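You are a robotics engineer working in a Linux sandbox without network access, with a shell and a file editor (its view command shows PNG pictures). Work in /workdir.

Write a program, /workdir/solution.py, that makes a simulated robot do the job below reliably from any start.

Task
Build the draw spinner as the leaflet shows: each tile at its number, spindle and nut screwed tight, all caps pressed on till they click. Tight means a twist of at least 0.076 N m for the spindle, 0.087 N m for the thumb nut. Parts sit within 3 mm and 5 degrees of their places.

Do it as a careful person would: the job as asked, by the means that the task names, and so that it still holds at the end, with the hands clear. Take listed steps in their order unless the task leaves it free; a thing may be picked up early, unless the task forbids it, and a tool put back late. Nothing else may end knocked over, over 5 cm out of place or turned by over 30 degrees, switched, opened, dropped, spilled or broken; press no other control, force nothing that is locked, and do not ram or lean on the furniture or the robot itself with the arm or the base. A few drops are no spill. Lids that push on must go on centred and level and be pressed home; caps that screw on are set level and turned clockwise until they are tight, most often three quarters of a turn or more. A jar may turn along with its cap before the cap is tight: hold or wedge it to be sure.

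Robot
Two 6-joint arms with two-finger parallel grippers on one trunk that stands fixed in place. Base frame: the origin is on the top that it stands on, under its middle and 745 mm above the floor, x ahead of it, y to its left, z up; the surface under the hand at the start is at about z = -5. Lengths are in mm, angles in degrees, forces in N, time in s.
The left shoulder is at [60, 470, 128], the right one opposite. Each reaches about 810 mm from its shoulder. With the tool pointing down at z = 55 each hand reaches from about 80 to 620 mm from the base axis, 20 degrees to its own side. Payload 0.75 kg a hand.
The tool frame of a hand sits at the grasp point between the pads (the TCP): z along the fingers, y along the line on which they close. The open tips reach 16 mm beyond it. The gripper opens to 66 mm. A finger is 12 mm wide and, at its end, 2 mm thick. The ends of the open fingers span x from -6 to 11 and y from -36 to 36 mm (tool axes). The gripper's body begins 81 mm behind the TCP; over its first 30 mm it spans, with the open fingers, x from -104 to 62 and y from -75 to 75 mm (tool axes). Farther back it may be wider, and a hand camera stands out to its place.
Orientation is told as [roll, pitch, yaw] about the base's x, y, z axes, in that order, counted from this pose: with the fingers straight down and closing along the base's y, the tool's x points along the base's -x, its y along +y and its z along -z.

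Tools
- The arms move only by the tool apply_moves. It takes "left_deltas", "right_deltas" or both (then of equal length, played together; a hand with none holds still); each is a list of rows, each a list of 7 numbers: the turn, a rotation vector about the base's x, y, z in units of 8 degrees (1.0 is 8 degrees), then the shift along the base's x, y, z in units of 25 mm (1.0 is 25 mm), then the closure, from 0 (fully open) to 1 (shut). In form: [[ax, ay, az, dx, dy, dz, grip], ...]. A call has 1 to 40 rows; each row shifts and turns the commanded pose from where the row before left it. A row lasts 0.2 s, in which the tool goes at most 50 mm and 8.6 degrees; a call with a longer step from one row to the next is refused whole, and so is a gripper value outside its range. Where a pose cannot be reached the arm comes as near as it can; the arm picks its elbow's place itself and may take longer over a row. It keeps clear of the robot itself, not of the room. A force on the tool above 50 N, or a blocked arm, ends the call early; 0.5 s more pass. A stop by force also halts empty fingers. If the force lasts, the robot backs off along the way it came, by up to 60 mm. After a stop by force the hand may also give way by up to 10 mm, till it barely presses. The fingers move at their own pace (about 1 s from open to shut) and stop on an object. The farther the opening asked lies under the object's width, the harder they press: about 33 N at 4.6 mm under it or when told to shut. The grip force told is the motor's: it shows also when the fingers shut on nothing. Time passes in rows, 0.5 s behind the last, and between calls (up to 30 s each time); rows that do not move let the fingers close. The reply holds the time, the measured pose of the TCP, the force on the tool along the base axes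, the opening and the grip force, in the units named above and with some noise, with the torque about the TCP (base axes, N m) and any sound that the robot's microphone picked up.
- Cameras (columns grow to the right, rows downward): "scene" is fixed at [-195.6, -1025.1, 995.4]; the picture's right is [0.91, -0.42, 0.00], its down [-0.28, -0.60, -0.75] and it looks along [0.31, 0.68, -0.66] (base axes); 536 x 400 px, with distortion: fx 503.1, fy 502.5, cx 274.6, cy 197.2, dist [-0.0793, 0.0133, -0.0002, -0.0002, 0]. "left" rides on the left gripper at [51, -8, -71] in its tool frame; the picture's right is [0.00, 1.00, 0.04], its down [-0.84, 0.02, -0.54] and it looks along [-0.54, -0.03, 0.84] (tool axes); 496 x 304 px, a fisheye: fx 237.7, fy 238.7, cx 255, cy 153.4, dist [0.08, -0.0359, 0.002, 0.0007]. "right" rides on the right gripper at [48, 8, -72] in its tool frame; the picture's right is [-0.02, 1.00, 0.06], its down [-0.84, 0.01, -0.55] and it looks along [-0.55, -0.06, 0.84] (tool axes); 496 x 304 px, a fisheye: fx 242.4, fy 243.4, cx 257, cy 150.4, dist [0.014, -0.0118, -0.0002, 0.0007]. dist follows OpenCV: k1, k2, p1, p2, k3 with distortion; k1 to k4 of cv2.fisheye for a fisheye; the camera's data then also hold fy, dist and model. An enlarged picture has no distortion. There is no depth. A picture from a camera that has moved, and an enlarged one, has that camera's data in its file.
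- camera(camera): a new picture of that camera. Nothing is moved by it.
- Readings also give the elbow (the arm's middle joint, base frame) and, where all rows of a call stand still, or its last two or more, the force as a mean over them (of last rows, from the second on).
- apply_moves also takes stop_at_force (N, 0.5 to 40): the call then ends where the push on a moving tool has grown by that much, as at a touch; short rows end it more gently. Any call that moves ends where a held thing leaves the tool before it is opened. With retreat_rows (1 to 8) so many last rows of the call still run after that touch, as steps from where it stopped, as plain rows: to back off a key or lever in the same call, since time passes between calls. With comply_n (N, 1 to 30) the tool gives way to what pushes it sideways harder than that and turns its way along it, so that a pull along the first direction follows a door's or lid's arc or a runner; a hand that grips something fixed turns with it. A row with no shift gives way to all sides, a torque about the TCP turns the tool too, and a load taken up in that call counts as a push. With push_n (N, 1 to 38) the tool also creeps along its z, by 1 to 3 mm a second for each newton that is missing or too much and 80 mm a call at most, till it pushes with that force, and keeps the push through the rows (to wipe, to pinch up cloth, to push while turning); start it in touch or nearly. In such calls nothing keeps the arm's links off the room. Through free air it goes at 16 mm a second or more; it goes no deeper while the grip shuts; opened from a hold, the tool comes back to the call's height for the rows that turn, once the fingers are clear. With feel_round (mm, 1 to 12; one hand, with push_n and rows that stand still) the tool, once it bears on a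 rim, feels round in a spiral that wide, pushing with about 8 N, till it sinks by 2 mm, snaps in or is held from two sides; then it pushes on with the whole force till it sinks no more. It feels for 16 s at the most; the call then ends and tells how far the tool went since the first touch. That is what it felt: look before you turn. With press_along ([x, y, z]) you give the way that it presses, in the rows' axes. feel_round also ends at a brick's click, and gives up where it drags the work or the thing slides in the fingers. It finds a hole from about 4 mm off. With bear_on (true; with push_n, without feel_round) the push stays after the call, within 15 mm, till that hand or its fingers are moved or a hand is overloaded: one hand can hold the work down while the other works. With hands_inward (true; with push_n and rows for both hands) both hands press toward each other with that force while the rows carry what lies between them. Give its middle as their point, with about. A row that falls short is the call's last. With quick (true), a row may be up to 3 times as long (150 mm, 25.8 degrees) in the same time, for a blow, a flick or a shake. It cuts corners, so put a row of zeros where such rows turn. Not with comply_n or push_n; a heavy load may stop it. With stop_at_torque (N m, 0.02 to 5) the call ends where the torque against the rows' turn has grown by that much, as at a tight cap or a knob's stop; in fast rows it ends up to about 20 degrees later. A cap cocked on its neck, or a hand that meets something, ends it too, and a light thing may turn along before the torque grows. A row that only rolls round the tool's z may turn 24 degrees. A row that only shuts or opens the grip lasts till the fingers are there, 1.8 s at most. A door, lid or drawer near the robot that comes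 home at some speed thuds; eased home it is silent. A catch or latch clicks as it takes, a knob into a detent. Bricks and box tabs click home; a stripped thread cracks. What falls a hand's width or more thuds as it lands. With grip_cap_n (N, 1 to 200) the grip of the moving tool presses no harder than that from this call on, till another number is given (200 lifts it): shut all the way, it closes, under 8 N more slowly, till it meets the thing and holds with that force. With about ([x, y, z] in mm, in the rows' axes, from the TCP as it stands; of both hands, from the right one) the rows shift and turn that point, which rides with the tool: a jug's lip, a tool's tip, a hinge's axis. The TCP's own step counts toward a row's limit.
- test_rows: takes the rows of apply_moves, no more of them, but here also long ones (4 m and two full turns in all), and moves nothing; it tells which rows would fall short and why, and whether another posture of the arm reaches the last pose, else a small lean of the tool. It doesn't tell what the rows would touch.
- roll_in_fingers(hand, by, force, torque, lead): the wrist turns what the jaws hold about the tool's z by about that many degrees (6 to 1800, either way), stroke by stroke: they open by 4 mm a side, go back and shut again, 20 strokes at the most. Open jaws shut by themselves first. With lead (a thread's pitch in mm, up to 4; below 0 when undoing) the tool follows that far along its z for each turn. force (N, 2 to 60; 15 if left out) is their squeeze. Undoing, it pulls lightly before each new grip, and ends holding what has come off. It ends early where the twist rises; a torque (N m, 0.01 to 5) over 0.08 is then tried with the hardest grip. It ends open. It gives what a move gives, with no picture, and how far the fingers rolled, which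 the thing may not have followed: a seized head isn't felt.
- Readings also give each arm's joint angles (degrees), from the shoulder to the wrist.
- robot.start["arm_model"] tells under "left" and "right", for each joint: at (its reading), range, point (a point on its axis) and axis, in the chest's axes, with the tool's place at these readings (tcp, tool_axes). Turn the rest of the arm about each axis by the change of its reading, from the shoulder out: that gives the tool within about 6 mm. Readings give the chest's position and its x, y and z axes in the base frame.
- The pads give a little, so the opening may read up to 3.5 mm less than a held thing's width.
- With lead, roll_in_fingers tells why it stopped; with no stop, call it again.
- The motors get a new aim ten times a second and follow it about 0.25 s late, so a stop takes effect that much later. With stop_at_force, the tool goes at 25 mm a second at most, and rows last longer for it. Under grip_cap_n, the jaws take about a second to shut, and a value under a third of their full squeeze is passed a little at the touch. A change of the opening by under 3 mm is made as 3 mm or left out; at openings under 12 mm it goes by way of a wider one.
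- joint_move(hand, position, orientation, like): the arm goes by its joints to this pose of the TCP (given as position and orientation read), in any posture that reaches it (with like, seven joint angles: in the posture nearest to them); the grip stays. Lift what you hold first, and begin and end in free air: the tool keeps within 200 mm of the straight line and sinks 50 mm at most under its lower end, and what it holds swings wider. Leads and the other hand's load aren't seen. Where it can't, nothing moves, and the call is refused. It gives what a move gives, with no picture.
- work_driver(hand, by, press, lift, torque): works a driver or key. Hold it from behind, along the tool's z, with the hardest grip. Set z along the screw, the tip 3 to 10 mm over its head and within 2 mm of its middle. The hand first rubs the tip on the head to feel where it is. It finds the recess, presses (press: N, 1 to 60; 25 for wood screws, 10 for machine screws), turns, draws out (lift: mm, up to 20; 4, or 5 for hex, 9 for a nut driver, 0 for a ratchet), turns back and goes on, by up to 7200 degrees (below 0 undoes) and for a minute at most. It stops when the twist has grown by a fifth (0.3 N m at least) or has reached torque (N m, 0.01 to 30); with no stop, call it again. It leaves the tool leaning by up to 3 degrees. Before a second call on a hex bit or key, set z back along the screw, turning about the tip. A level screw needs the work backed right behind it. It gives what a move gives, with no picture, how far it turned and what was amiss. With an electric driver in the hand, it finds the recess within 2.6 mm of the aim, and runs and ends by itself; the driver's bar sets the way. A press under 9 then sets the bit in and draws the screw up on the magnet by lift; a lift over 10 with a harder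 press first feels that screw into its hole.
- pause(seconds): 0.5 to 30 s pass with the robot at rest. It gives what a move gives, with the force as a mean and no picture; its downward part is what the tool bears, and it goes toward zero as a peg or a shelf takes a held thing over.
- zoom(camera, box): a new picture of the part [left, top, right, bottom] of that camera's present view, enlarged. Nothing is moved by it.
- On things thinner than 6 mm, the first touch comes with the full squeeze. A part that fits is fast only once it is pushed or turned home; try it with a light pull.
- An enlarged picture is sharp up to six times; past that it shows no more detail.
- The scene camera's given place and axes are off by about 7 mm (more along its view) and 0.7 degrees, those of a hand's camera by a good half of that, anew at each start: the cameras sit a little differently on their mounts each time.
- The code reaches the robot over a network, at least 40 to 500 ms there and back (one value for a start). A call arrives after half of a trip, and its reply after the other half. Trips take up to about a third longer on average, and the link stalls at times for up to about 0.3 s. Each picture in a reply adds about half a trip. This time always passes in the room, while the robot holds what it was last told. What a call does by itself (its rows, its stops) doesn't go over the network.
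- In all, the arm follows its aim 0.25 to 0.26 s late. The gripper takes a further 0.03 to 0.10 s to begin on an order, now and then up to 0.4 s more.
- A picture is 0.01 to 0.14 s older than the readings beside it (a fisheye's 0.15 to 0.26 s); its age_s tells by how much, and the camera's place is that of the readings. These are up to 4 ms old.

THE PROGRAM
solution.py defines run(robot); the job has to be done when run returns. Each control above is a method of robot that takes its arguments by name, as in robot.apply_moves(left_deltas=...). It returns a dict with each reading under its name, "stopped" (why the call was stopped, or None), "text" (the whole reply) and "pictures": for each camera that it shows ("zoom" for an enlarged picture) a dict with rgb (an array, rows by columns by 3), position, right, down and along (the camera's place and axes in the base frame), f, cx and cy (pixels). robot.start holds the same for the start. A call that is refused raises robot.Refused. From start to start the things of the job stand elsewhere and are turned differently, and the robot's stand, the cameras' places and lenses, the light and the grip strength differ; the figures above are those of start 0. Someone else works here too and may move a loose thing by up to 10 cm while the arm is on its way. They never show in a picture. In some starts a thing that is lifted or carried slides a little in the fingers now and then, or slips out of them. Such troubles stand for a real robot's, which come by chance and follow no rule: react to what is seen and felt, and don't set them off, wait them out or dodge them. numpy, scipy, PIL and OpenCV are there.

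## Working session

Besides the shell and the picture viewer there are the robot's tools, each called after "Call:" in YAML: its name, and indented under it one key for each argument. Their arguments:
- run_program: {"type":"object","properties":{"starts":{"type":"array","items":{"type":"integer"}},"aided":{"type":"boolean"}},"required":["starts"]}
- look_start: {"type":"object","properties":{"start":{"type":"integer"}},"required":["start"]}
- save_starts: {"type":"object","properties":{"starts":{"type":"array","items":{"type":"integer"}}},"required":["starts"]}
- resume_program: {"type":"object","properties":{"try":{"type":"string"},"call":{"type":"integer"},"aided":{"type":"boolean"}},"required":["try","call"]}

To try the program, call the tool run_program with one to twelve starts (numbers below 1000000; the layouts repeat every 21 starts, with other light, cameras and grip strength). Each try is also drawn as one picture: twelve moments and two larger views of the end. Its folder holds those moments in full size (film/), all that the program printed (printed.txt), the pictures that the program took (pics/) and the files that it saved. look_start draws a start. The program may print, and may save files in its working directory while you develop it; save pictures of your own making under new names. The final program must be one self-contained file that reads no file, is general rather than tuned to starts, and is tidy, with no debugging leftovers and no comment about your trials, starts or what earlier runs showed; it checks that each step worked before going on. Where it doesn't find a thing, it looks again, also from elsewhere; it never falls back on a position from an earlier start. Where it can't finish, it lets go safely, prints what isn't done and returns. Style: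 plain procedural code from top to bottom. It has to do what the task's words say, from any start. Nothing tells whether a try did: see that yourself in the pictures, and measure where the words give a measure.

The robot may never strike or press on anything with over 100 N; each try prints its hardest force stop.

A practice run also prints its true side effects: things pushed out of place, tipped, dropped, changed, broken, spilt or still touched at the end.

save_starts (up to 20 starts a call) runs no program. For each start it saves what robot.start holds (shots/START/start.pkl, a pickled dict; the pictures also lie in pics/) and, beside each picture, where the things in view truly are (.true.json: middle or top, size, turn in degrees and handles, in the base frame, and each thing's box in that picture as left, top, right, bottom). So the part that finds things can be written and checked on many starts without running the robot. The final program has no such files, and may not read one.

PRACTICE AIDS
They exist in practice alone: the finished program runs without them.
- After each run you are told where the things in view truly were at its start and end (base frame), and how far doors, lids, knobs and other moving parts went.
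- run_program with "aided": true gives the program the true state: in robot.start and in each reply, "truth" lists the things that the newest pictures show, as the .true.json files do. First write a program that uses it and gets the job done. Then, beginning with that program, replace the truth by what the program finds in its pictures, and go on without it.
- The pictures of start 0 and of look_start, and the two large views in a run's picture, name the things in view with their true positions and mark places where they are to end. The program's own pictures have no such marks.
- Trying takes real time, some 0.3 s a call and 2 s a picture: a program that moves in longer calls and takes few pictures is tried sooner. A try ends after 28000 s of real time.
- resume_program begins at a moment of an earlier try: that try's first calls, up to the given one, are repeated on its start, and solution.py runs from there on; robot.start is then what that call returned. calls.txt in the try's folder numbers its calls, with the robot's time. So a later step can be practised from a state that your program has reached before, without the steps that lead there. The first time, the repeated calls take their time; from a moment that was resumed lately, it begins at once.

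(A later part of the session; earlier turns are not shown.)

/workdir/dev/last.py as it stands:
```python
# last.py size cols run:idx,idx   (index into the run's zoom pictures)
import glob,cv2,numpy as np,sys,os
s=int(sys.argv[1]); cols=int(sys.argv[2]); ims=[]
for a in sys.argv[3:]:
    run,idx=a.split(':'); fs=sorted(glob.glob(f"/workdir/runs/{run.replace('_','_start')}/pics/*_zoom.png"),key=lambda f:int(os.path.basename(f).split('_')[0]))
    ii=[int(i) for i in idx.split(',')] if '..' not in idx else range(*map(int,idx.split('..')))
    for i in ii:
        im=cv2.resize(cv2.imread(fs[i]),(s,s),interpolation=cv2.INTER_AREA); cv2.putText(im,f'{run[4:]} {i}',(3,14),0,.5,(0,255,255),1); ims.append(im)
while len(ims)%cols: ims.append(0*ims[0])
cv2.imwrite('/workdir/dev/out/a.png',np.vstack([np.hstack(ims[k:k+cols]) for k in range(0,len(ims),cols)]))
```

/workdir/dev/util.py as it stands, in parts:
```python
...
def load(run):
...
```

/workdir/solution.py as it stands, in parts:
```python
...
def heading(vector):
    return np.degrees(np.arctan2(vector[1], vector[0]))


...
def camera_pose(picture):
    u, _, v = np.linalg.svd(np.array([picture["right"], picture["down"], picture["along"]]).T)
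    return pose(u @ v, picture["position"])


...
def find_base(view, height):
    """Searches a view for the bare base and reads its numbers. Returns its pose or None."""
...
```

View /workdir/dev/out/b.png

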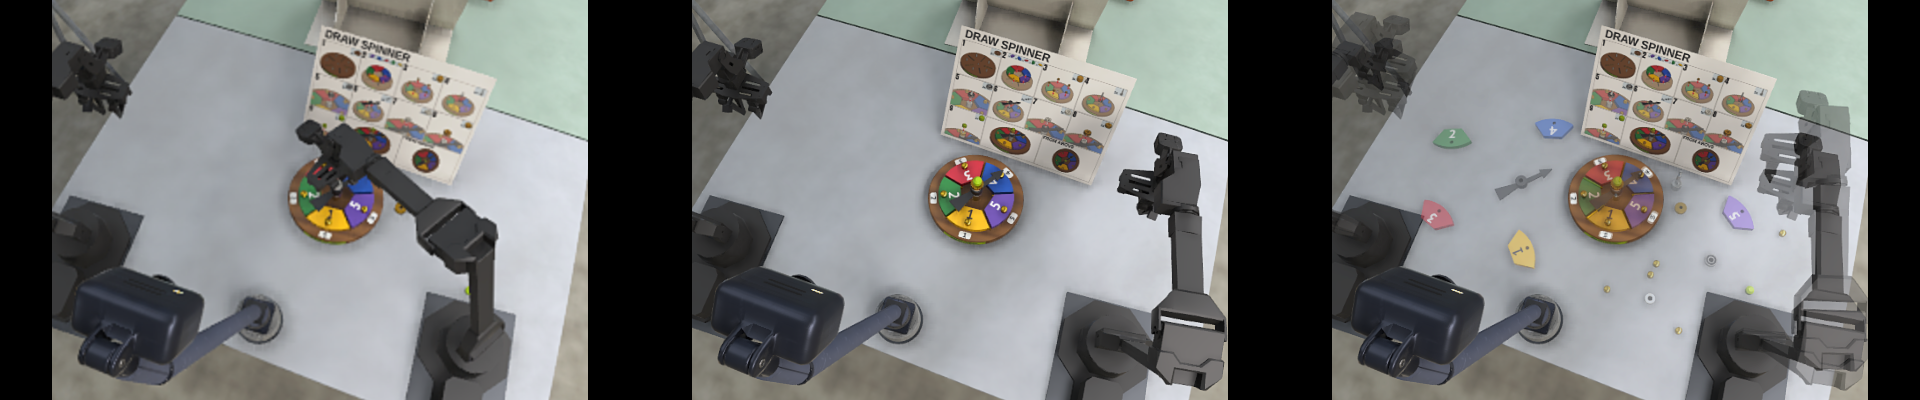

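View /workdir/dev/out/a.png

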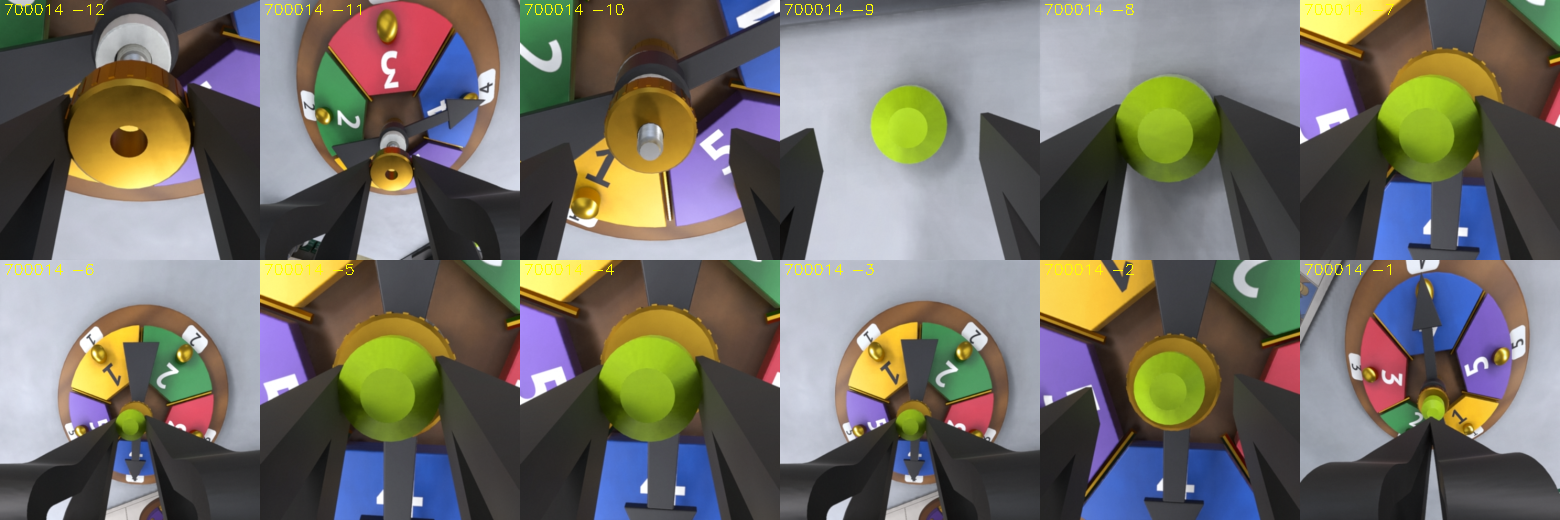

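Call:
run_program:
  starts: [700016,700017,700018,700019,700020,700021,700022,700023,700024,700031,700052,700073]

```text
start 700016: the program ran to its end; ended at 1600 s after 976 calls; force stops 0; side effects: none; picture: runs/048_start700016/film.png
truly, at the start (base frame, mm): yellow team tile middle [137.0, 267.0, 2.0], turned -150.0 degrees; green team tile middle [437.0, 288.0, 2.0], turned 158.0 degrees; red team tile middle [-14.0, 256.0, 2.0], turned 34.0 degrees; blue team tile middle [264.0, 383.0, 2.0], turned -82.0 degrees; purple team tile middle [324.0, 221.0, 2.0], turned -98.0 degrees; ball bearing middle [145.0, -231.0, 0.0], turned 97.0 degrees; spinner arrow middle [283.0, -492.0, 5.0], turned -32.0 degrees; white spacer middle [419.0, -87.0, 0.0], turned 63.0 degrees; brass stud cap middle [233.0, -398.0, 2.0], turned 152.0 degrees; brass stud cap middle [184.0, -185.0, 2.0], turned -69.0 degrees; brass stud cap middle [400.0, 156.0, 2.0], turned -92.0 degrees; brass stud cap middle [324.0, -306.0, 2.0], turned -112.0 degrees; brass stud cap middle [173.0, -291.0, 2.0], turned 76.0 degrees; spindle middle [362.0, -251.0, 5.0], turned -145.0 degrees; thumb nut middle [109.0, -106.0, 1.0], turned 165.0 degrees; green end cap middle [254.0, -293.0, 4.0], turned 93.0 degrees
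truly, at the end (base frame, mm): yellow team tile middle [211.0, 60.0, 27.0], turned -138.0 degrees; green team tile middle [288.0, 68.0, 27.0], turned 150.0 degrees; red team tile middle [320.0, -2.0, 27.0], turned 78.0 degrees; blue team tile middle [263.0, -54.0, 27.0], turned 6.0 degrees; purple team tile middle [195.0, -15.0, 27.0], turned -66.0 degrees; ball bearing middle [255.0, 12.0, 50.0], turned 20.0 degrees; spinner arrow middle [256.0, 2.0, 65.0], turned -84.0 degrees; white spacer middle [256.0, 12.0, 80.0], turned -43.0 degrees; brass stud cap middle [182.0, -21.0, 42.0], turned 116.0 degrees; brass stud cap middle [202.0, 71.0, 42.0], turned -41.0 degrees; brass stud cap middle [295.0, 81.0, 42.0], turned 72.0 degrees; brass stud cap middle [334.0, -5.0, 42.0], turned -169.0 degrees; brass stud cap middle [264.0, -68.0, 42.0], turned 83.0 degrees; spindle middle [255.0, 12.0, 65.0], turned 134.0 degrees; thumb nut middle [255.0, 12.0, 92.0], turned -24.0 degrees; green end cap middle [255.0, 12.0, 108.0], turned 31.0 degrees
The spinner is built.

start 700017: the program ran to its end; ended at 1948 s after 1060 calls; force stops 0; side effects: none; picture: runs/048_start700017/film.png
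truly, at the start (base frame, mm): yellow team tile middle [256.0, 333.0, 1.0], turned -147.0 degrees; green team tile middle [386.0, 224.0, 1.0], turned 81.0 degrees; red team tile middle [513.0, 398.0, 1.0], turned 35.0 degrees; blue team tile middle [263.0, 437.0, 1.0], turned -48.0 degrees; purple team tile middle [493.0, 261.0, 1.0], turned 59.0 degrees; ball bearing middle [404.0, -249.0, -1.0], turned -15.0 degrees; spinner arrow middle [108.0, -283.0, 4.0], turned -166.0 degrees; white spacer middle [466.0, -171.0, -1.0], turned 174.0 degrees; brass stud cap middle [296.0, -129.0, 0.0], turned 170.0 degrees; brass stud cap middle [373.0, -196.0, 0.0], turned -94.0 degrees; brass stud cap middle [134.0, -133.0, 0.0], turned -26.0 degrees; brass stud cap middle [302.0, -311.0, 0.0], turned 161.0 degrees; brass stud cap middle [290.0, -196.0, 0.0], turned -52.0 degrees; spindle middle [418.0, -186.0, 38.0], turned -87.0 degrees; thumb nut middle [252.0, -259.0, 0.0], turned 64.0 degrees; green end cap middle [148.0, -335.0, 2.0], turned -157.0 degrees
truly, at the end (base frame, mm): yellow team tile middle [285.0, 36.0, 26.0], turned -100.0 degrees; green team tile middle [342.0, 90.0, 26.0], turned -173.0 degrees; red team tile middle [409.0, 53.0, 26.0], turned 115.0 degrees; blue team tile middle [396.0, -23.0, 26.0], turned 43.0 degrees; purple team tile middle [318.0, -34.0, 26.0], turned -28.0 degrees; ball bearing middle [350.0, 25.0, 48.0], turned 21.0 degrees; spinner arrow middle [357.0, 17.0, 63.0], turned -46.0 degrees; brass stud cap middle [422.0, 59.0, 40.0], turned -14.0 degrees; brass stud cap middle [340.0, 104.0, 40.0], turned -12.0 degrees; brass stud cap middle [271.0, 39.0, 40.0], turned 98.0 degrees; brass stud cap middle [405.0, -34.0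, 40.0], turned -34.0 degrees; brass stud cap middle [312.0, -46.0, 40.0], turned -66.0 degrees; spindle middle [350.0, 24.0, 63.0], turned 106.0 degrees; thumb nut middle [350.0, 24.0, 90.0], turned -86.0 degrees; green end cap middle [350.0, 24.0, 106.0], turned -18.0 degrees
The spinner is built.

start 700018: the program ran to its end; ended at 1621 s after 975 calls; force stops 0; side effects: none; picture: runs/048_start700018/film.png
truly, at the start (base frame, mm): yellow team tile middle [474.0, 320.0, 4.0], turned 24.0 degrees; green team tile middle [541.0, -343.0, 4.0], turned 57.0 degrees; red team tile middle [273.0, 256.0, 4.0], turned -110.0 degrees; blue team tile middle [454.0, 220.0, 4.0], turned -79.0 degrees; purple team tile middle [120.0, 126.0, 4.0], turned 122.0 degrees; ball bearing middle [256.0, -339.0, 2.0], turned -25.0 degrees; spinner arrow middle [233.0, 396.0, 7.0], turned 42.0 degrees; white spacer middle [240.0, -137.0, 2.0], turned 14.0 degrees; brass stud cap middle [113.0, -201.0, 4.0], turned 3.0 degrees; brass stud cap middle [320.0, -463.0, 4.0], turned 148.0 degrees; brass stud cap middle [143.0, -223.0, 4.0], turned -75.0 degrees; brass stud cap middle [505.0, -116.0, 4.0], turned 83.0 degrees; brass stud cap middle [308.0, -326.0, 4.0], turned -132.0 degrees; spindle middle [486.0, -154.0, 41.0], turned -72.0 degrees; thumb nut middle [194.0, -340.0, 3.0], turned -68.0 degrees; green end cap middle [345.0, -385.0, 5.0], turned 139.0 degrees
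truly, at the end (base frame, mm): yellow team tile middle [274.0, 20.0, 29.0], turned -78.0 degrees; green team tile middle [305.0, 91.0, 29.0], turned -150.0 degrees; red team tile middle [383.0, 82.0, 29.0], turned 138.0 degrees; blue team tile middle [399.0, 7.0, 29.0], turned 66.0 degrees; purple team tile middle [331.0, -32.0, 29.0], turned -6.0 degrees; ball bearing middle [338.0, 33.0, 51.0], turned 137.0 degrees; spinner arrow middle [347.0, 30.0, 66.0], turned -24.0 degrees; white spacer middle [338.0, 34.0, 81.0], turned 14.0 degrees; brass stud cap middle [298.0, 103.0, 43.0], turned -12.0 degrees; brass stud cap middle [411.0, 1.0, 43.0], turned -26.0 degrees; brass stud cap middle [392.0, 93.0, 43.0], turned -41.0 degrees; brass stud cap middle [330.0, -46.0, 43.0], turned -104.0 degrees; brass stud cap middle [260.0, 17.0, 43.0], turned -103.0 degrees; spindle middle [338.0, 34.0, 66.0], turned 105.0 degrees; thumb nut middle [338.0, 34.0, 93.0], turned 155.0 degrees; green end cap middle [338.0, 34.0, 110.0], turned -73.0 degrees
199 s: the tile is no longer where it was
The spinner is built.

start 700019: the program ran to its end; ended at 1747 s after 1011 calls; force stops 0; side effects: none; picture: runs/048_start700019/film.png
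truly, at the start (base frame, mm): yellow team tile middle [365.0, 372.0, -2.0], turned 9.0 degrees; green team tile middle [356.0, 225.0, -2.0], turned 76.0 degrees; red team tile middle [471.0, 240.0, -2.0], turned 99.0 degrees; blue team tile middle [166.0, 298.0, -2.0], turned -37.0 degrees; purple team tile middle [531.0, 331.0, -2.0], turned -16.0 degrees; ball bearing middle [153.0, -195.0, -4.0], turned 166.0 degrees; spinner arrow middle [573.0, -318.0, 1.0], turned -35.0 degrees; white spacer middle [247.0, -412.0, -4.0], turned -19.0 degrees; brass stud cap middle [254.0, -141.0, -2.0], turned 23.0 degrees; brass stud cap middle [199.0, -147.0, -2.0], turned 117.0 degrees; brass stud cap middle [198.0, -261.0, -2.0], turned -72.0 degrees; brass stud cap middle [114.0, -263.0, -2.0], turned 27.0 degrees; brass stud cap middle [338.0, -244.0, -2.0], turned -3.0 degrees; spindle middle [387.0, -170.0, 1.0], turned 134.0 degrees; thumb nut middle [405.0, -282.0, -3.0], turned -165.0 degrees; green end cap middle [257.0, -332.0, -1.0], turned 161.0 degrees
truly, at the end (base frame, mm): yellow team tile middle [294.0, 44.0, 23.0], turned -124.0 degrees; green team tile middle [366.0, 71.0, 23.0], turned 164.0 degrees; red team tile middle [414.0, 11.0, 23.0], turned 92.0 degrees; blue team tile middle [371.0, -54.0, 23.0], turned 20.0 degrees; purple team tile middle [296.0, -33.0, 23.0], turned -52.0 degrees; ball bearing middle [348.0, 8.0, 45.0], turned -138.0 degrees; spinner arrow middle [352.0, -1.0, 60.0], turned -70.0 degrees; brass stud cap middle [370.0, 85.0, 37.0], turned 69.0 degrees; brass stud cap middle [282.0, 52.0, 37.0], turned 114.0 degrees; brass stud cap middle [376.0, -68.0, 37.0], turned -67.0 degrees; brass stud cap middle [285.0, -42.0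, 37.0], turned 5.0 degrees; brass stud cap middle [428.0, 11.0, 37.0], turned 45.0 degrees; spindle middle [348.0, 8.0, 60.0], turned 26.0 degrees; thumb nut middle [348.0, 8.0, 87.0], turned 57.0 degrees; green end cap middle [348.0, 8.0, 104.0], turned -20.0 degrees
The spinner is built.

start 700020: the program ran to its end; ended at 1883 s after 1100 calls; force stops 0; side effects: none; picture: runs/048_start700020/film.png
truly, at the start (base frame, mm): yellow team tile middle [293.0, 352.0, 4.0], turned 78.0 degrees; green team tile middle [350.0, -373.0, 4.0], turned 110.0 degrees; red team tile middle [89.0, 175.0, 4.0], turned -152.0 degrees; blue team tile middle [83.0, 290.0, 4.0], turned -177.0 degrees; purple team tile middle [232.0, 199.0, 4.0], turned -95.0 degrees; ball bearing middle [201.0, -435.0, 2.0], turned 46.0 degrees; spinner arrow middle [320.0, 202.0, 7.0], turned -113.0 degrees; white spacer middle [125.0, -269.0, 2.0], turned 139.0 degrees; brass stud cap middle [185.0, -222.0, 4.0], turned -102.0 degrees; brass stud cap middle [289.0, -316.0, 4.0], turned -8.0 degrees; brass stud cap middle [32.0, -321.0, 4.0], turned 68.0 degrees; brass stud cap middle [153.0, -359.0, 4.0], turned 5.0 degrees; brass stud cap middle [365.0, -244.0, 4.0], turned -145.0 degrees; spindle middle [291.0, -193.0, 7.0], turned 32.0 degrees; thumb nut middle [147.0, -318.0, 3.0], turned -24.0 degrees; green end cap middle [81.0, -308.0, 5.0], turned -47.0 degrees
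truly, at the end (base frame, mm): yellow team tile middle [167.0, -42.0, 29.0], turned -74.0 degrees; green team tile middle [193.0, 31.0, 29.0], turned -146.0 degrees; red team tile middle [271.0, 30.0, 29.0], turned 142.0 degrees; blue team tile middle [294.0, -46.0, 29.0], turned 70.0 degrees; purple team tile middle [229.0, -89.0, 29.0], turned -2.0 degrees; ball bearing middle [231.0, -23.0, 51.0], turned 20.0 degrees; spinner arrow middle [239.0, -26.0, 66.0], turned -20.0 degrees; white spacer middle [231.0, -24.0, 81.0], turned 111.0 degrees; brass stud cap middle [186.0, 43.0, 43.0], turned -82.0 degrees; brass stud cap middle [280.0, 40.0, 43.0], turned -91.0 degrees; brass stud cap middle [306.0, -50.0, 43.0], turned -117.0 degrees; brass stud cap middle [229.0, -103.0, 43.0], turned -42.0 degrees; brass stud cap middle [154.0, -46.0, 43.0], turned -98.0 degrees; spindle middle [231.0, -23.0, 66.0], turned 153.0 degrees; thumb nut middle [231.0, -23.0, 93.0], turned 55.0 degrees; green end cap middle [231.0, -23.0, 110.0], turned -179.0 degrees
944 s: the lying spindle is no longer where it was
The spinner is built.

start 700021: the program ran to its end; ended at 1879 s after 1043 calls; force stops 0; side effects: none; picture: runs/048_start700021/film.png
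truly, at the start (base frame, mm): yellow team tile middle [234.0, 483.0, 6.0], turned -89.0 degrees; green team tile middle [443.0, 210.0, 6.0], turned -107.0 degrees; red team tile middle [350.0, 362.0, 6.0], turned -122.0 degrees; blue team tile middle [367.0, 223.0, 6.0], turned -106.0 degrees; purple team tile middle [253.0, 258.0, 6.0], turned 100.0 degrees; ball bearing middle [477.0, 100.0, 4.0], turned -42.0 degrees; spinner arrow middle [470.0, -290.0, 9.0], turned -97.0 degrees; white spacer middle [195.0, -305.0, 4.0], turned 83.0 degrees; brass stud cap middle [150.0, -60.0, 6.0], turned 89.0 degrees; brass stud cap middle [84.0, -46.0, 6.0], turned 86.0 degrees; brass stud cap middle [83.0, -154.0, 6.0], turned 53.0 degrees; brass stud cap middle [160.0, -225.0, 6.0], turned 92.0 degrees; brass stud cap middle [236.0, -208.0, 6.0], turned -66.0 degrees; spindle middle [292.0, -205.0, 9.0], turned 109.0 degrees; thumb nut middle [325.0, -288.0, 5.0], turned -146.0 degrees; green end cap middle [333.0, -379.0, 7.0], turned 155.0 degrees
truly, at the end (base frame, mm): yellow team tile middle [285.0, 22.0, 31.0], turned -114.0 degrees; green team tile middle [352.0, 61.0, 31.0], turned 175.0 degrees; red team tile middle [409.0, 10.0, 31.0], turned 103.0 degrees; blue team tile middle [379.0, -60.0, 31.0], turned 30.0 degrees; purple team tile middle [301.0, -54.0, 31.0], turned -42.0 degrees; ball bearing middle [345.0, -5.0, 53.0], turned -21.0 degrees; spinner arrow middle [350.0, -12.0, 68.0], turned -60.0 degrees; white spacer middle [345.0, -4.0, 83.0], turned -48.0 degrees; brass stud cap middle [272.0, 28.0, 45.0], turned 126.0 degrees; brass stud cap middle [292.0, -64.0, 45.0], turned -75.0 degrees; brass stud cap middle [353.0, 76.0, 45.0], turned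 34.0 degrees; brass stud cap middle [386.0, -73.0, 45.0], turned 77.0 degrees; brass stud cap middle [423.0, 13.0, 45.0], turned -22.0 degrees; spindle middle [345.0, -4.0, 68.0], turned -25.0 degrees; thumb nut middle [345.0, -4.0, 95.0], turned 42.0 degrees; green end cap middle [345.0, -4.0, 112.0], turned -85.0 degrees
The spinner is built.

start 700022: the program ran to its end; ended at 1848 s after 1019 calls; force stops 0; side effects: none; picture: runs/048_start700022/film.png
truly, at the start (base frame, mm): yellow team tile middle [287.0, 284.0, 3.0], turned 102.0 degrees; green team tile middle [442.0, 192.0, 3.0], turned 102.0 degrees; red team tile middle [102.0, 129.0, 3.0], turned 59.0 degrees; blue team tile middle [352.0, 161.0, 3.0], turned -59.0 degrees; purple team tile middle [471.0, 380.0, 3.0], turned 147.0 degrees; ball bearing middle [479.0, -362.0, 1.0], turned 80.0 degrees; spinner arrow middle [566.0, -295.0, 6.0], turned 172.0 degrees; white spacer middle [131.0, -359.0, 1.0], turned 131.0 degrees; brass stud cap middle [299.0, -197.0, 2.0], turned -52.0 degrees; brass stud cap middle [187.0, -187.0, 2.0], turned 167.0 degrees; brass stud cap middle [294.0, -339.0, 2.0], turned 132.0 degrees; brass stud cap middle [423.0, -349.0, 2.0], turned 12.0 degrees; brass stud cap middle [351.0, -412.0, 2.0], turned 147.0 degrees; spindle middle [446.0, -229.0, 5.0], turned -91.0 degrees; thumb nut middle [482.0, 74.0, 2.0], turned -103.0 degrees; green end cap middle [349.0, -327.0, 4.0], turned 128.0 degrees
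truly, at the end (base frame, mm): yellow team tile middle [327.0, -67.0, 28.0], turned -88.0 degrees; green team tile middle [370.0, -3.0, 28.0], turned -160.0 degrees; red team tile middle [445.0, -23.0, 28.0], turned 128.0 degrees; blue team tile middle [447.0, -101.0, 28.0], turned 57.0 degrees; purple team tile middle [375.0, -128.0, 28.0], turned -15.0 degrees; ball bearing middle [392.0, -64.0, 50.0], turned -166.0 degrees; spinner arrow middle [400.0, -69.0, 65.0], turned -33.0 degrees; white spacer middle [393.0, -64.0, 80.0], turned 29.0 degrees; brass stud cap middle [455.0, -14.0, 42.0], turned -73.0 degrees; brass stud cap middle [459.0, -108.0, 42.0], turned 134.0 degrees; brass stud cap middle [371.0, -141.0, 42.0], turned 146.0 degrees; brass stud cap middle [365.0, 11.0, 42.0], turned 106.0 degrees; brass stud cap middle [313.0, -67.0, 42.0], turned -165.0 degrees; spindle middle [393.0, -64.0, 65.0], turned 89.0 degrees; thumb nut middle [393.0, -64.0, 92.0], turned 35.0 degrees; green end cap middle [393.0, -64.0, 108.0], turned -120.0 degrees
The spinner is built.

start 700023: the program ran to its end; ended at 1877 s after 1023 calls; force stops 0; side effects: none; picture: runs/048_start700023/film.png
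truly, at the start (base frame, mm): yellow team tile middle [371.0, 282.0, 5.0], turned -103.0 degrees; green team tile middle [499.0, 308.0, 5.0], turned 80.0 degrees; red team tile middle [192.0, 184.0, 5.0], turned -90.0 degrees; blue team tile middle [545.0, 196.0, 5.0], turned -73.0 degrees; purple team tile middle [425.0, -392.0, 5.0], turned -93.0 degrees; ball bearing middle [252.0, -511.0, 3.0], turned -157.0 degrees; spinner arrow middle [340.0, 136.0, 8.0], turned -77.0 degrees; white spacer middle [107.0, -161.0, 3.0], turned 148.0 degrees; brass stud cap middle [126.0, -362.0, 4.0], turned 111.0 degrees; brass stud cap middle [488.0, -195.0, 4.0], turned 12.0 degrees; brass stud cap middle [200.0, -339.0, 4.0], turned 135.0 degrees; brass stud cap middle [167.0, -350.0, 4.0], turned 169.0 degrees; brass stud cap middle [320.0, -466.0, 4.0], turned -54.0 degrees; spindle middle [338.0, -281.0, 7.0], turned -143.0 degrees; thumb nut middle [268.0, -372.0, 4.0], turned -91.0 degrees; green end cap middle [143.0, -288.0, 6.0], turned -132.0 degrees
truly, at the end (base frame, mm): yellow team tile middle [309.0, -102.0, 30.0], turned -81.0 degrees; green team tile middle [344.0, -32.0, 30.0], turned -153.0 degrees; red team tile middle [420.0, -45.0, 30.0], turned 135.0 degrees; blue team tile middle [433.0, -122.0, 30.0], turned 63.0 degrees; purple team tile middle [364.0, -156.0, 30.0], turned -9.0 degrees; ball bearing middle [373.0, -92.0, 52.0], turned -149.0 degrees; spinner arrow middle [381.0, -96.0, 67.0], turned -27.0 degrees; white spacer middle [373.0, -92.0, 82.0], turned 126.0 degrees; brass stud cap middle [361.0, -171.0, 44.0], turned 87.0 degrees; brass stud cap middle [337.0, -20.0, 44.0], turned 173.0 degrees; brass stud cap middle [430.0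, -35.0, 44.0], turned 9.0 degrees; brass stud cap middle [445.0, -128.0, 44.0], turned 34.0 degrees; brass stud cap middle [294.0, -104.0, 44.0], turned -3.0 degrees; spindle middle [373.0, -92.0, 67.0], turned -56.0 degrees; thumb nut middle [373.0, -92.0, 94.0], turned 117.0 degrees; green end cap middle [373.0, -92.0, 110.0], turned -81.0 degrees
The spinner is built.

start 700024: the program ran to its end; ended at 1946 s after 997 calls; force stops 0; side effects: none; picture: runs/048_start700024/film.png
truly, at the start (base frame, mm): yellow team tile middle [235.0, 180.0, 0.0], turned 4.0 degrees; green team tile middle [375.0, 165.0, 0.0], turned 97.0 degrees; red team tile middle [468.0, 198.0, 0.0], turned -111.0 degrees; blue team tile middle [428.0, 368.0, 0.0], turned 18.0 degrees; purple team tile middle [259.0, 352.0, 0.0], turned 19.0 degrees; ball bearing middle [222.0, -308.0, -2.0], turned -40.0 degrees; spinner arrow middle [339.0, -386.0, 3.0], turned -48.0 degrees; white spacer middle [87.0, -321.0, -2.0], turned -157.0 degrees; brass stud cap middle [154.0, -173.0, -1.0], turned 46.0 degrees; brass stud cap middle [57.0, -83.0, -1.0], turned -155.0 degrees; brass stud cap middle [90.0, -162.0, -1.0], turned 128.0 degrees; brass stud cap middle [162.0, -317.0, -1.0], turned -149.0 degrees; brass stud cap middle [239.0, -414.0, -1.0], turned -172.0 degrees; spindle middle [275.0, -174.0, 2.0], turned -165.0 degrees; thumb nut middle [450.0, -215.0, -1.0], turned -99.0 degrees; green end cap middle [64.0, -281.0, 1.0], turned 56.0 degrees
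truly, at the end (base frame, mm): yellow team tile middle [223.0, 10.0, 25.0], turned -102.0 degrees; green team tile middle [281.0, 62.0, 25.0], turned -174.0 degrees; red team tile middle [348.0, 24.0, 25.0], turned 113.0 degrees; blue team tile middle [332.0, -52.0, 25.0], turned 41.0 degrees; purple team tile middle [255.0, -61.0, 25.0], turned -31.0 degrees; ball bearing middle [288.0, -2.0, 47.0], turned 98.0 degrees; spinner arrow middle [294.0, -9.0, 62.0], turned -48.0 degrees; white spacer middle [288.0, -3.0, 77.0], turned 54.0 degrees; brass stud cap middle [210.0, 14.0, 39.0], turned 49.0 degrees; brass stud cap middle [248.0, -72.0, 39.0], turned 84.0 degrees; brass stud cap middle [280.0, 76.0, 39.0], turned 179.0 degrees; brass stud cap middle [341.0, -63.0, 39.0], turned 163.0 degrees; brass stud cap middle [361.0, 29.0, 39.0], turned 76.0 degrees; spindle middle [288.0, -3.0, 62.0], turned -36.0 degrees; thumb nut middle [288.0, -3.0, 89.0], turned -28.0 degrees; green end cap middle [288.0, -3.0, 105.0], turned -56.0 degrees
The spinner is built.

start 700031: the program ran to its end; ended at 2007 s after 1214 calls; force stops 0; side effects: none; picture: runs/048_start700031/film.png
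truly, at the start (base frame, mm): yellow team tile middle [326.0, 254.0, 6.0], turned -119.0 degrees; green team tile middle [121.0, 210.0, 6.0], turned -65.0 degrees; red team tile middle [475.0, 407.0, 6.0], turned 69.0 degrees; blue team tile middle [342.0, 362.0, 6.0], turned 175.0 degrees; purple team tile middle [445.0, 260.0, 6.0], turned 61.0 degrees; ball bearing middle [362.0, -260.0, 4.0], turned 5.0 degrees; spinner arrow middle [384.0, -380.0, 9.0], turned 55.0 degrees; white spacer middle [97.0, -140.0, 4.0], turned -138.0 degrees; brass stud cap middle [307.0, -314.0, 5.0], turned 163.0 degrees; brass stud cap middle [83.0, -53.0, 5.0], turned -165.0 degrees; brass stud cap middle [115.0, -265.0, 5.0], turned 111.0 degrees; brass stud cap middle [146.0, -317.0, 5.0], turned -47.0 degrees; brass stud cap middle [245.0, -286.0, 5.0], turned 94.0 degrees; spindle middle [371.0, -170.0, 8.0], turned 53.0 degrees; thumb nut middle [180.0, -278.0, 5.0], turned -115.0 degrees; green end cap middle [290.0, -198.0, 7.0], turned -93.0 degrees
truly, at the end (base frame, mm): yellow team tile middle [288.0, 36.0, 31.0], turned -55.0 degrees; green team tile middle [290.0, 114.0, 31.0], turned -127.0 degrees; red team tile middle [364.0, 135.0, 31.0], turned 161.0 degrees; blue team tile middle [409.0, 73.0, 31.0], turned 86.0 degrees; purple team tile middle [361.0, 10.0, 31.0], turned 17.0 degrees; ball bearing middle [362.0, -260.0, 4.0], turned 5.0 degrees; spinner arrow middle [384.0, -380.0, 9.0], turned 55.0 degrees; white spacer middle [97.0, -140.0, 4.0], turned -138.0 degrees; brass stud cap middle [277.0, 28.0, 45.0], turned -43.0 degrees; brass stud cap middle [279.0, 122.0, 45.0], turned 53.0 degrees; brass stud cap middle [423.0, 72.0, 45.0], turned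 49.0 degrees; brass stud cap middle [366.0, -3.0, 45.0], turned 177.0 degrees; brass stud cap middle [369.0, 149.0, 45.0], turned 180.0 degrees; spindle middle [343.0, 73.0, 68.0], turned 129.0 degrees; thumb nut middle [180.0, -278.0, 5.0], turned -115.0 degrees; green end cap middle [290.0, -198.0, 7.0], turned -93.0 degrees
1348 s: the spindle is not at its place
1491 s: the spindle cannot be found
1652 s: the spindle cannot be found
1811 s: the spindle cannot be found
1969 s: no hand can bring the lying spindle to its place
1992 s: no hand can bring the lying spindle to its place
Not done: spindle, bearing, arrow, spacer, thumb nut, end cap

start 700052: the program ran to its end; ended at 1730 s after 1042 calls; force stops 0; side effects: none; picture: runs/048_start700052/film.png
truly, at the start (base frame, mm): yellow team tile middle [326.0, 254.0, 6.0], turned -119.0 degrees; green team tile middle [121.0, 210.0, 6.0], turned -65.0 degrees; red team tile middle [475.0, 407.0, 6.0], turned 69.0 degrees; blue team tile middle [342.0, 362.0, 6.0], turned 175.0 degrees; purple team tile middle [445.0, 260.0, 6.0], turned 61.0 degrees; ball bearing middle [362.0, -260.0, 4.0], turned 5.0 degrees; spinner arrow middle [384.0, -380.0, 9.0], turned 55.0 degrees; white spacer middle [97.0, -140.0, 4.0], turned -138.0 degrees; brass stud cap middle [307.0, -314.0, 5.0], turned 163.0 degrees; brass stud cap middle [83.0, -53.0, 5.0], turned -165.0 degrees; brass stud cap middle [115.0, -265.0, 5.0], turned 111.0 degrees; brass stud cap middle [146.0, -317.0, 5.0], turned -47.0 degrees; brass stud cap middle [245.0, -286.0, 5.0], turned 94.0 degrees; spindle middle [371.0, -170.0, 8.0], turned 53.0 degrees; thumb nut middle [180.0, -278.0, 5.0], turned -115.0 degrees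; green end cap middle [290.0, -198.0, 7.0], turned -93.0 degrees
truly, at the end (base frame, mm): yellow team tile middle [291.0, 39.0, 31.0], turned -56.0 degrees; green team tile middle [294.0, 117.0, 31.0], turned -128.0 degrees; red team tile middle [369.0, 138.0, 31.0], turned 160.0 degrees; blue team tile middle [412.0, 75.0, 31.0], turned 88.0 degrees; purple team tile middle [364.0, 13.0, 31.0], turned 16.0 degrees; ball bearing middle [346.0, 76.0, 53.0], turned 39.0 degrees; spinner arrow middle [355.0, 76.0, 68.0], turned -2.0 degrees; brass stud cap middle [280.0, 31.0, 45.0], turned -12.0 degrees; brass stud cap middle [283.0, 125.0, 45.0], turned 68.0 degrees; brass stud cap middle [373.0, 152.0, 45.0], turned 166.0 degrees; brass stud cap middle [368.0, -1.0, 45.0], turned 179.0 degrees; brass stud cap middle [426.0, 74.0, 45.0], turned 47.0 degrees; spindle middle [346.0, 76.0, 68.0], turned 126.0 degrees; thumb nut middle [346.0, 76.0, 95.0], turned 106.0 degrees; green end cap middle [346.0, 76.0, 111.0], turned 99.0 degrees; spinner base middle [346.0, 76.0, 22.0], turned -56.0 degrees
The spinner is built.

start 700073: the program ran to its end; ended at 2211 s after 1137 calls; force stops 0; side effects: none; picture: runs/048_start700073/film.png
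truly, at the start (base frame, mm): yellow team tile middle [326.0, 254.0, 6.0], turned -119.0 degrees; green team tile middle [121.0, 210.0, 6.0], turned -65.0 degrees; red team tile middle [475.0, 407.0, 6.0], turned 69.0 degrees; blue team tile middle [342.0, 362.0, 6.0], turned 175.0 degrees; purple team tile middle [445.0, 260.0, 6.0], turned 61.0 degrees; ball bearing middle [362.0, -260.0, 4.0], turned 5.0 degrees; spinner arrow middle [384.0, -380.0, 9.0], turned 55.0 degrees; white spacer middle [97.0, -140.0, 4.0], turned -138.0 degrees; brass stud cap middle [307.0, -314.0, 5.0], turned 163.0 degrees; brass stud cap middle [83.0, -53.0, 5.0], turned -165.0 degrees; brass stud cap middle [115.0, -265.0, 5.0], turned 111.0 degrees; brass stud cap middle [146.0, -317.0, 5.0], turned -47.0 degrees; brass stud cap middle [245.0, -286.0, 5.0], turned 94.0 degrees; spindle middle [371.0, -170.0, 8.0], turned 53.0 degrees; thumb nut middle [180.0, -278.0, 5.0], turned -115.0 degrees; green end cap middle [290.0, -198.0, 7.0], turned -93.0 degrees
truly, at the end (base frame, mm): yellow team tile middle [292.0, 38.0, 31.0], turned -56.0 degrees; green team tile middle [295.0, 115.0, 31.0], turned -128.0 degrees; red team tile middle [369.0, 138.0, 31.0], turned 161.0 degrees; blue team tile middle [413.0, 74.0, 31.0], turned 88.0 degrees; purple team tile middle [365.0, 13.0, 31.0], turned 16.0 degrees; ball bearing middle [347.0, 76.0, 53.0], turned 39.0 degrees; spinner arrow middle [355.0, 76.0, 68.0], turned -2.0 degrees; white spacer middle [347.0, 76.0, 83.0], turned -118.0 degrees; brass stud cap middle [281.0, 31.0, 45.0], turned -27.0 degrees; brass stud cap middle [283.0, 125.0, 45.0], turned 67.0 degrees; brass stud cap middle [373.0, 151.0, 45.0], turned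 165.0 degrees; brass stud cap middle [369.0, -1.0, 45.0], turned 171.0 degrees; brass stud cap middle [427.0, 74.0, 45.0], turned 48.0 degrees; spindle middle [347.0, 76.0, 68.0], turned 105.0 degrees; thumb nut middle [347.0, 76.0, 95.0], turned 91.0 degrees; green end cap middle [347.0, 76.0, 111.0], turned 79.0 degrees
242 s: the tile is no longer where it was
1168 s: the right arm was stopped: stopped in row 5 (right hand): the held thing left the tool; the commanded pose is now the measured one
1823 s: the left arm was stopped: stopped in row 6 (left hand): the held thing left the tool; the commanded pose is now the measured one
The spinner is built.
```

```bash
cd /workdir && grep -h "^[0-9]* BASE" runs/046_start500006/log.txt; python3 - <<'E'
import json,glob
for f in glob.glob('shots/17/pics/*.true.json'):
    for T in json.load(open(f)):
        if 'base' in str(T): print(f,T)
E
awk '$4=="zoom"{n++; if ($2>1050 && $2<1400) print n-1,$0}' runs/048_start700031/calls.txt; awk '$2>1150 && $2<1350 && $4!="apply_moves"' runs/048_start700031/calls.txt
```

```text
90 BASE [   0.     0.  -145.4  349.    74.7   23.7]
464 BASE AGAIN [ 0.2 -0.   0.3 -1.6  0.8  1.1]
112 653 1064.3 s zoom
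113 664 1084.6 s zoom
114 669 1094.4 s zoom
115 670 1094.8 s zoom
116 766 1319.2 s zoom
117 769 1325.7 s zoom
118 771 1329.8 s zoom
119 773 1337.2 s zoom
120 775 1343.1 s zoom
121 777 1347.7 s zoom
122 783 1354.4 s zoom
123 784 1354.7 s zoom
124 786 1359.0 s zoom
125 787 1359.2 s zoom
126 789 1367.5 s zoom
127 790 1367.7 s zoom
128 792 1374.7 s zoom
129 793 1375.0 s zoom
130 795 1380.3 s zoom
131 796 1380.5 s zoom
132 798 1385.2 s zoom
133 799 1385.5 s zoom
134 801 1388.6 s zoom
135 802 1388.8 s zoom
136 804 1391.9 s zoom
137 805 1392.1 s zoom
138 807 1394.9 s zoom
139 808 1395.2 s zoom
140 810 1398.0 s zoom
141 811 1398.3 s zoom
728 1261.3 s joint_move
751 1299.7 s joint_move
766 1319.2 s zoom
769 1325.7 s zoom
771 1329.8 s zoom
773 1337.2 s zoom
775 1343.1 s zoom
777 1347.7 s zoom
779 1349.7 s joint_move
```

View /workdir/runs/048_start700031/film.png

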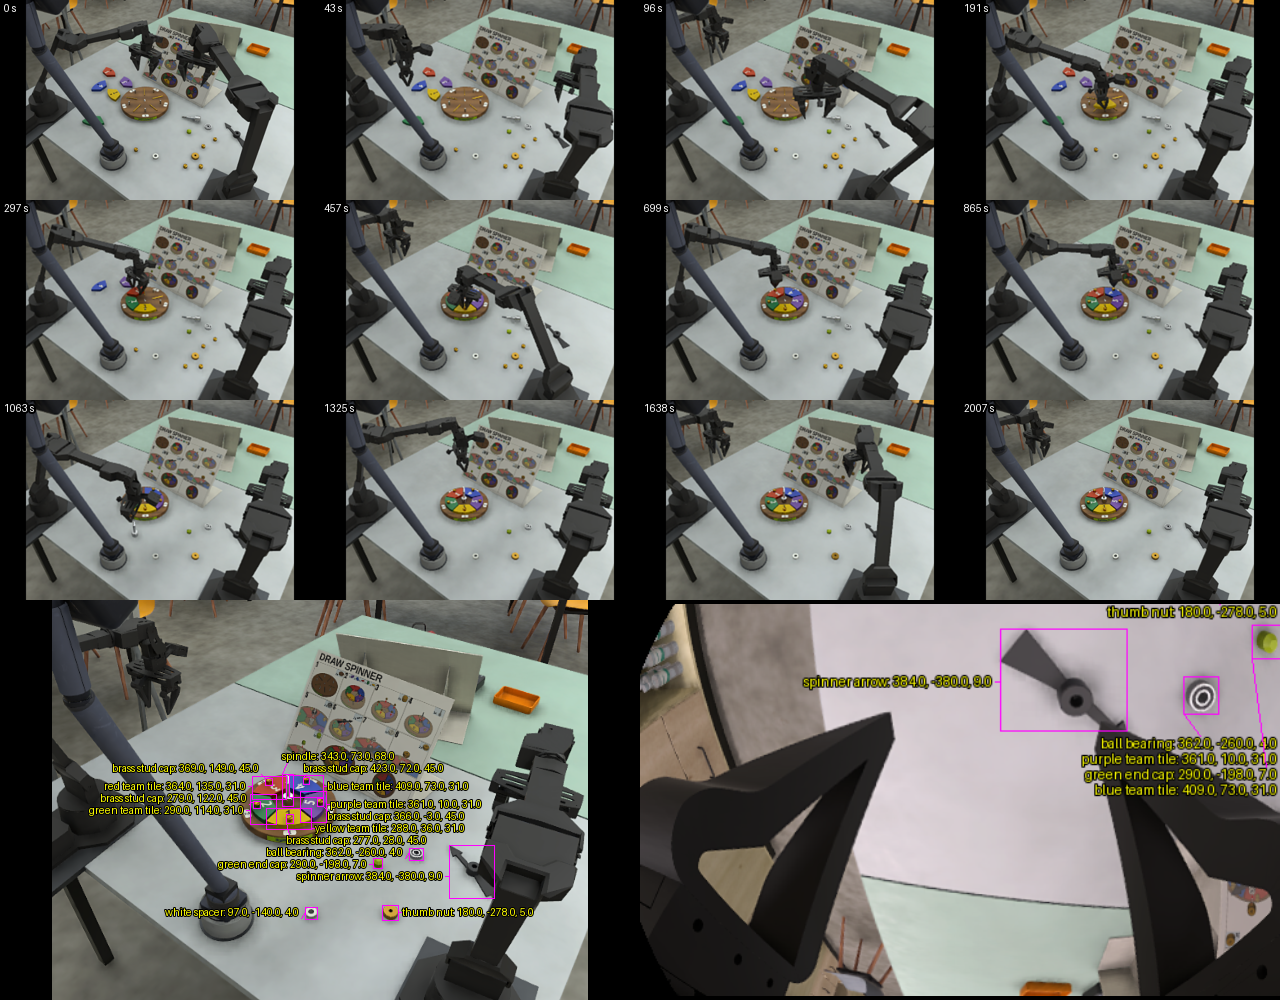

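View /workdir/runs/047_start700010/film.png

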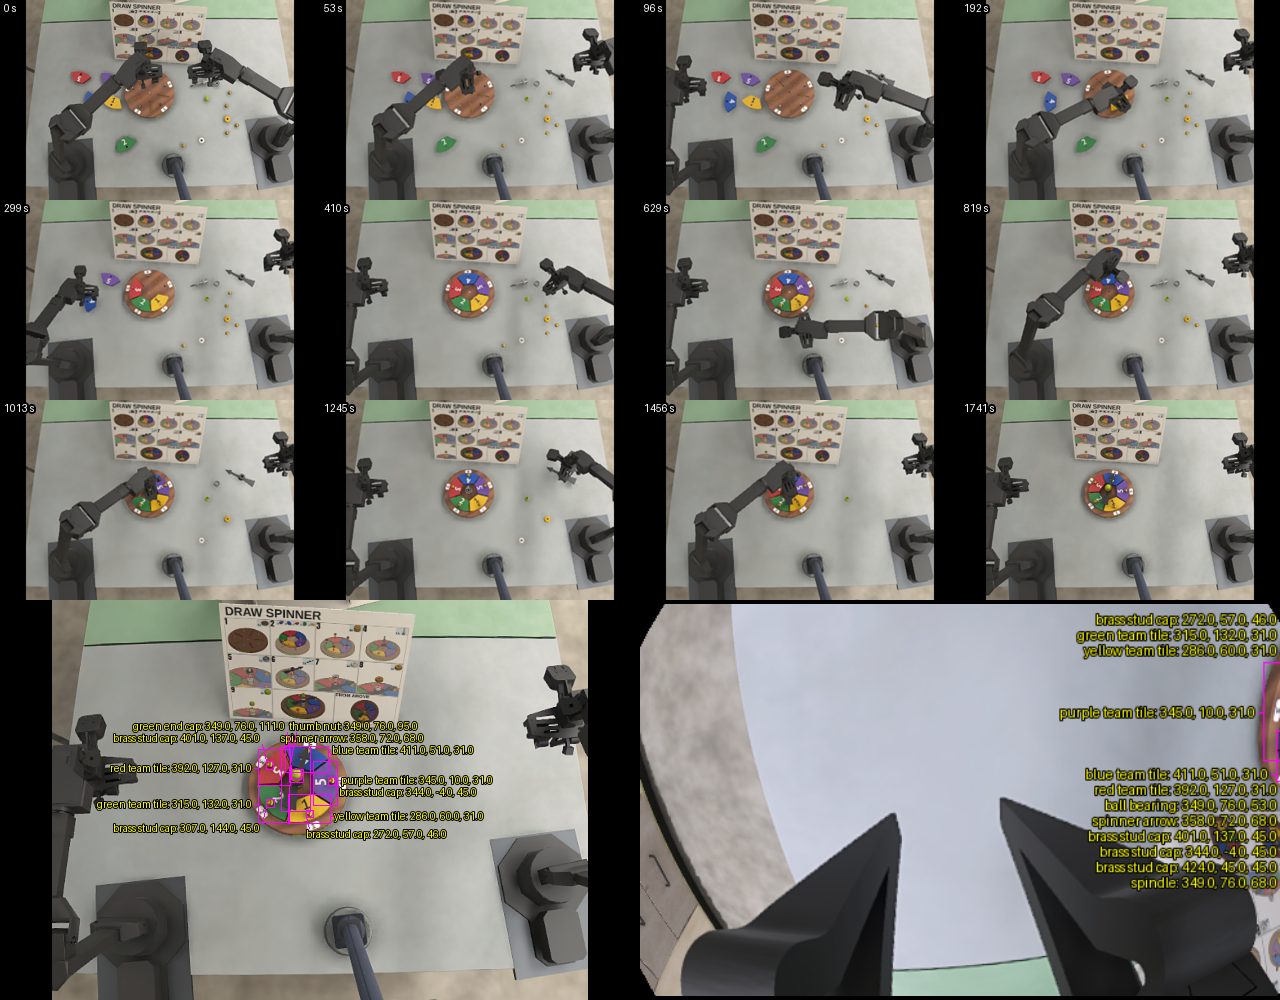

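```bash
cd /workdir && cat > dev/w4.py <<'E'
import sys,glob,os,json,numpy as np,cv2
sys.path.insert(0,'/workdir')
import solution as S
def view_of(f):
    p=json.load(open(f[:-4]+'.json')); p['rgb']=cv2.imread(f)[...,::-1]
    scale=min(1.0,600/p['f'])
    rgb=cv2.resize(p['rgb'].astype(np.float32)/255,None,fx=scale,fy=scale,interpolation=cv2.INTER_AREA)
    return dict(rgb=rgb,f=scale*p['f'],middle=scale*np.array([p['cx'],p['cy']])-0.5,camera=S.camera_pose(p),fingers=np.zeros(rgb.shape[:2],bool)),p['f']
for run in sys.argv[1:]:
    run='runs/'+run.replace('_','_start'); print(run)
    fs=sorted(glob.glob(run+"/pics/*_zoom.png"),key=lambda f:int(os.path.basename(f).split('_')[0]))
    z=[c.split() for c in open(run+'/calls.txt') if 'zoom' in c]
    for i in range(50,min(len(fs),175)):
        v,f=view_of(fs[i])
        if f>400: continue
        try: b=S.find_base(v,22)
        except Exception as e: b=None
        if b is not None: print(' ',i,z[i][0],z[i][1],b[:3,3].round(1),round(S.heading(b[:,0]),1))
E
python3 dev/w4.py 047_700010 048_700031; awk '$2>900 && $4!="apply_moves"' runs/047_start700010/calls.txt | tr '\n' ';'; python3 dev/last.py 300 4 048_700031:114..122
```

```text
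runs/047_start700010
  61 189 277.1 [359.8  73.1  14.6] -142.7
  66 224 320.1 [352.2  61.9  14.1] -142.5
  91 450 664.7 [361.1  68.2  14.2] -143.2
  102 549 812.8 [347.   60.3  14.4] -143.0
  108 599 885.1 [351.2  74.9  17.2] -146.6
  115 660 987.8 [344.5  78.9  15.8] -143.1
  121 745 1185.1 [359.5  75.7  22.2] -149.8
  123 749 1188.0 [355.1  78.8  22. ] -149.5
  130 819 1293.4 [342.7  71.8  17. ] -145.4
  131 820 1293.6 [342.2  72.4  17.1] -145.5
  136 859 1344.9 [361.2  74.5  19.9] -145.6
  144 929 1448.8 [345.1  81.1  15.8] -145.6
  152 1042 1687.9 [358.5  72.5  16.2] -163.5
  153 1044 1689.6 [359.9  72.2  18.1] -163.2
  155 1049 1693.6 [357.2  70.4  16. ] -163.5
  157 1065 1715.5 [347.7  68.3  15.9] -163.4
runs/048_start700031
  52 124 206.1 [348.2  75.3  17.4] -142.7
  62 197 305.7 [351.8  74.1  16.8] -142.9
  67 233 355.2 [350.3  70.4  16.7] -142.8
  91 423 664.6 [353.4  73.6  17.2] -142.8
  93 441 690.2 [353.7  71.5  16.9] -142.8
  100 511 803.7 [349.1  67.5  17.5] -142.7
  108 598 959.7 [352.   72.5  16.6] -145.9
  115 670 1094.8 [347.1  72.8  17.9] -142.6
  122 783 1354.4 [345.4  73.6  18. ] -142.3
  123 784 1354.7 [345.5  73.6  17.9] -142.3
  124 786 1359.0 [344.5  74.6  17.5] -142.2
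  125 787 1359.2 [344.6  74.7  17.6] -142.2
  126 789 1367.5 [344.7  74.4  18.3] -142.2
  127 790 1367.7 [344.7  74.4  18.1] -142.2
  128 792 1374.7 [345.6  73.7  17.5] -142.3
  129 793 1375.0 [345.6  73.6  17.4] -142.3
  130 795 1380.3 [346.3  72.7  18.7] -142.3
  131 796 1380.5 [345.9  73.3  18.6] -142.4
  165 850 1447.3 [350.   67.2  14.8] -142.2
  166 852 1451.0 [341.9  74.5  18. ] -142.1
  167 853 1451.2 [341.9  74.6  18.2] -142.2
  168 855 1454.8 [349.4  78.9  17.2] -142.3
621 924.7 s joint_move;622 924.8 s zoom;629 935.7 s zoom;634 945.0 s zoom;645 966.1 s joint_move;646 966.1 s zoom;654 978.2 s zoom;658 987.5 s joint_move;659 987.6 s zoom;660 987.8 s zoom;713 1140.3 s joint_move;721 1152.0 s zoom;726 1161.0 s joint_move;727 1161.1 s zoom;736 1175.1 s zoom;741 1183.2 s joint_move;742 1183.3 s zoom;743 1183.5 s zoom;745 1185.1 s zoom;747 1187.7 s joint_move;748 1187.7 s zoom;749 1188.0 s zoom;771 1221.8 s zoom;775 1230.1 s joint_move;776 1230.2 s zoom;786 1243.5 s zoom;791 1251.3 s zoom;805 1274.7 s joint_move;806 1274.7 s zoom;813 1283.9 s zoom;818 1293.3 s joint_move;819 1293.4 s zoom;820 1293.6 s zoom;841 1320.4 s zoom;845 1326.9 s joint_move;846 1326.9 s zoom;852 1334.9 s zoom;857 1344.6 s joint_move;858 1344.7 s zoom;859 1344.9 s zoom;878 1375.7 s zoom;882 1384.2 s joint_move;883 1384.3 s zoom;894 1396.0 s zoom;899 1402.2 s zoom;913 1425.2 s joint_move;914 1425.2 s zoom;922 1436.7 s zoom;927 1448.5 s joint_move;928 1448.5 s zoom;929 1448.8 s zoom;973 1582.0 s joint_move;988 1606.4 s zoom;993 1619.1 s joint_move;994 1619.1 s zoom;1004 1633.8 s zoom;1009 1639.8 s zoom;1025 1666.0 s joint_move;1026 1666.0 s zoom;1035 1679.8 s zoom;1040 1687.5 s joint_move;1041 1687.6 s zoom;1042 1687.9 s zoom;1044 1689.6 s zoom;1047 1693.3 s joint_move;1048 1693.4 s zoom;1049 1693.6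 s zoom;1061 1710.3 s zoom;1064 1715.4 s joint_move;1065 1715.5 s zoom;
```

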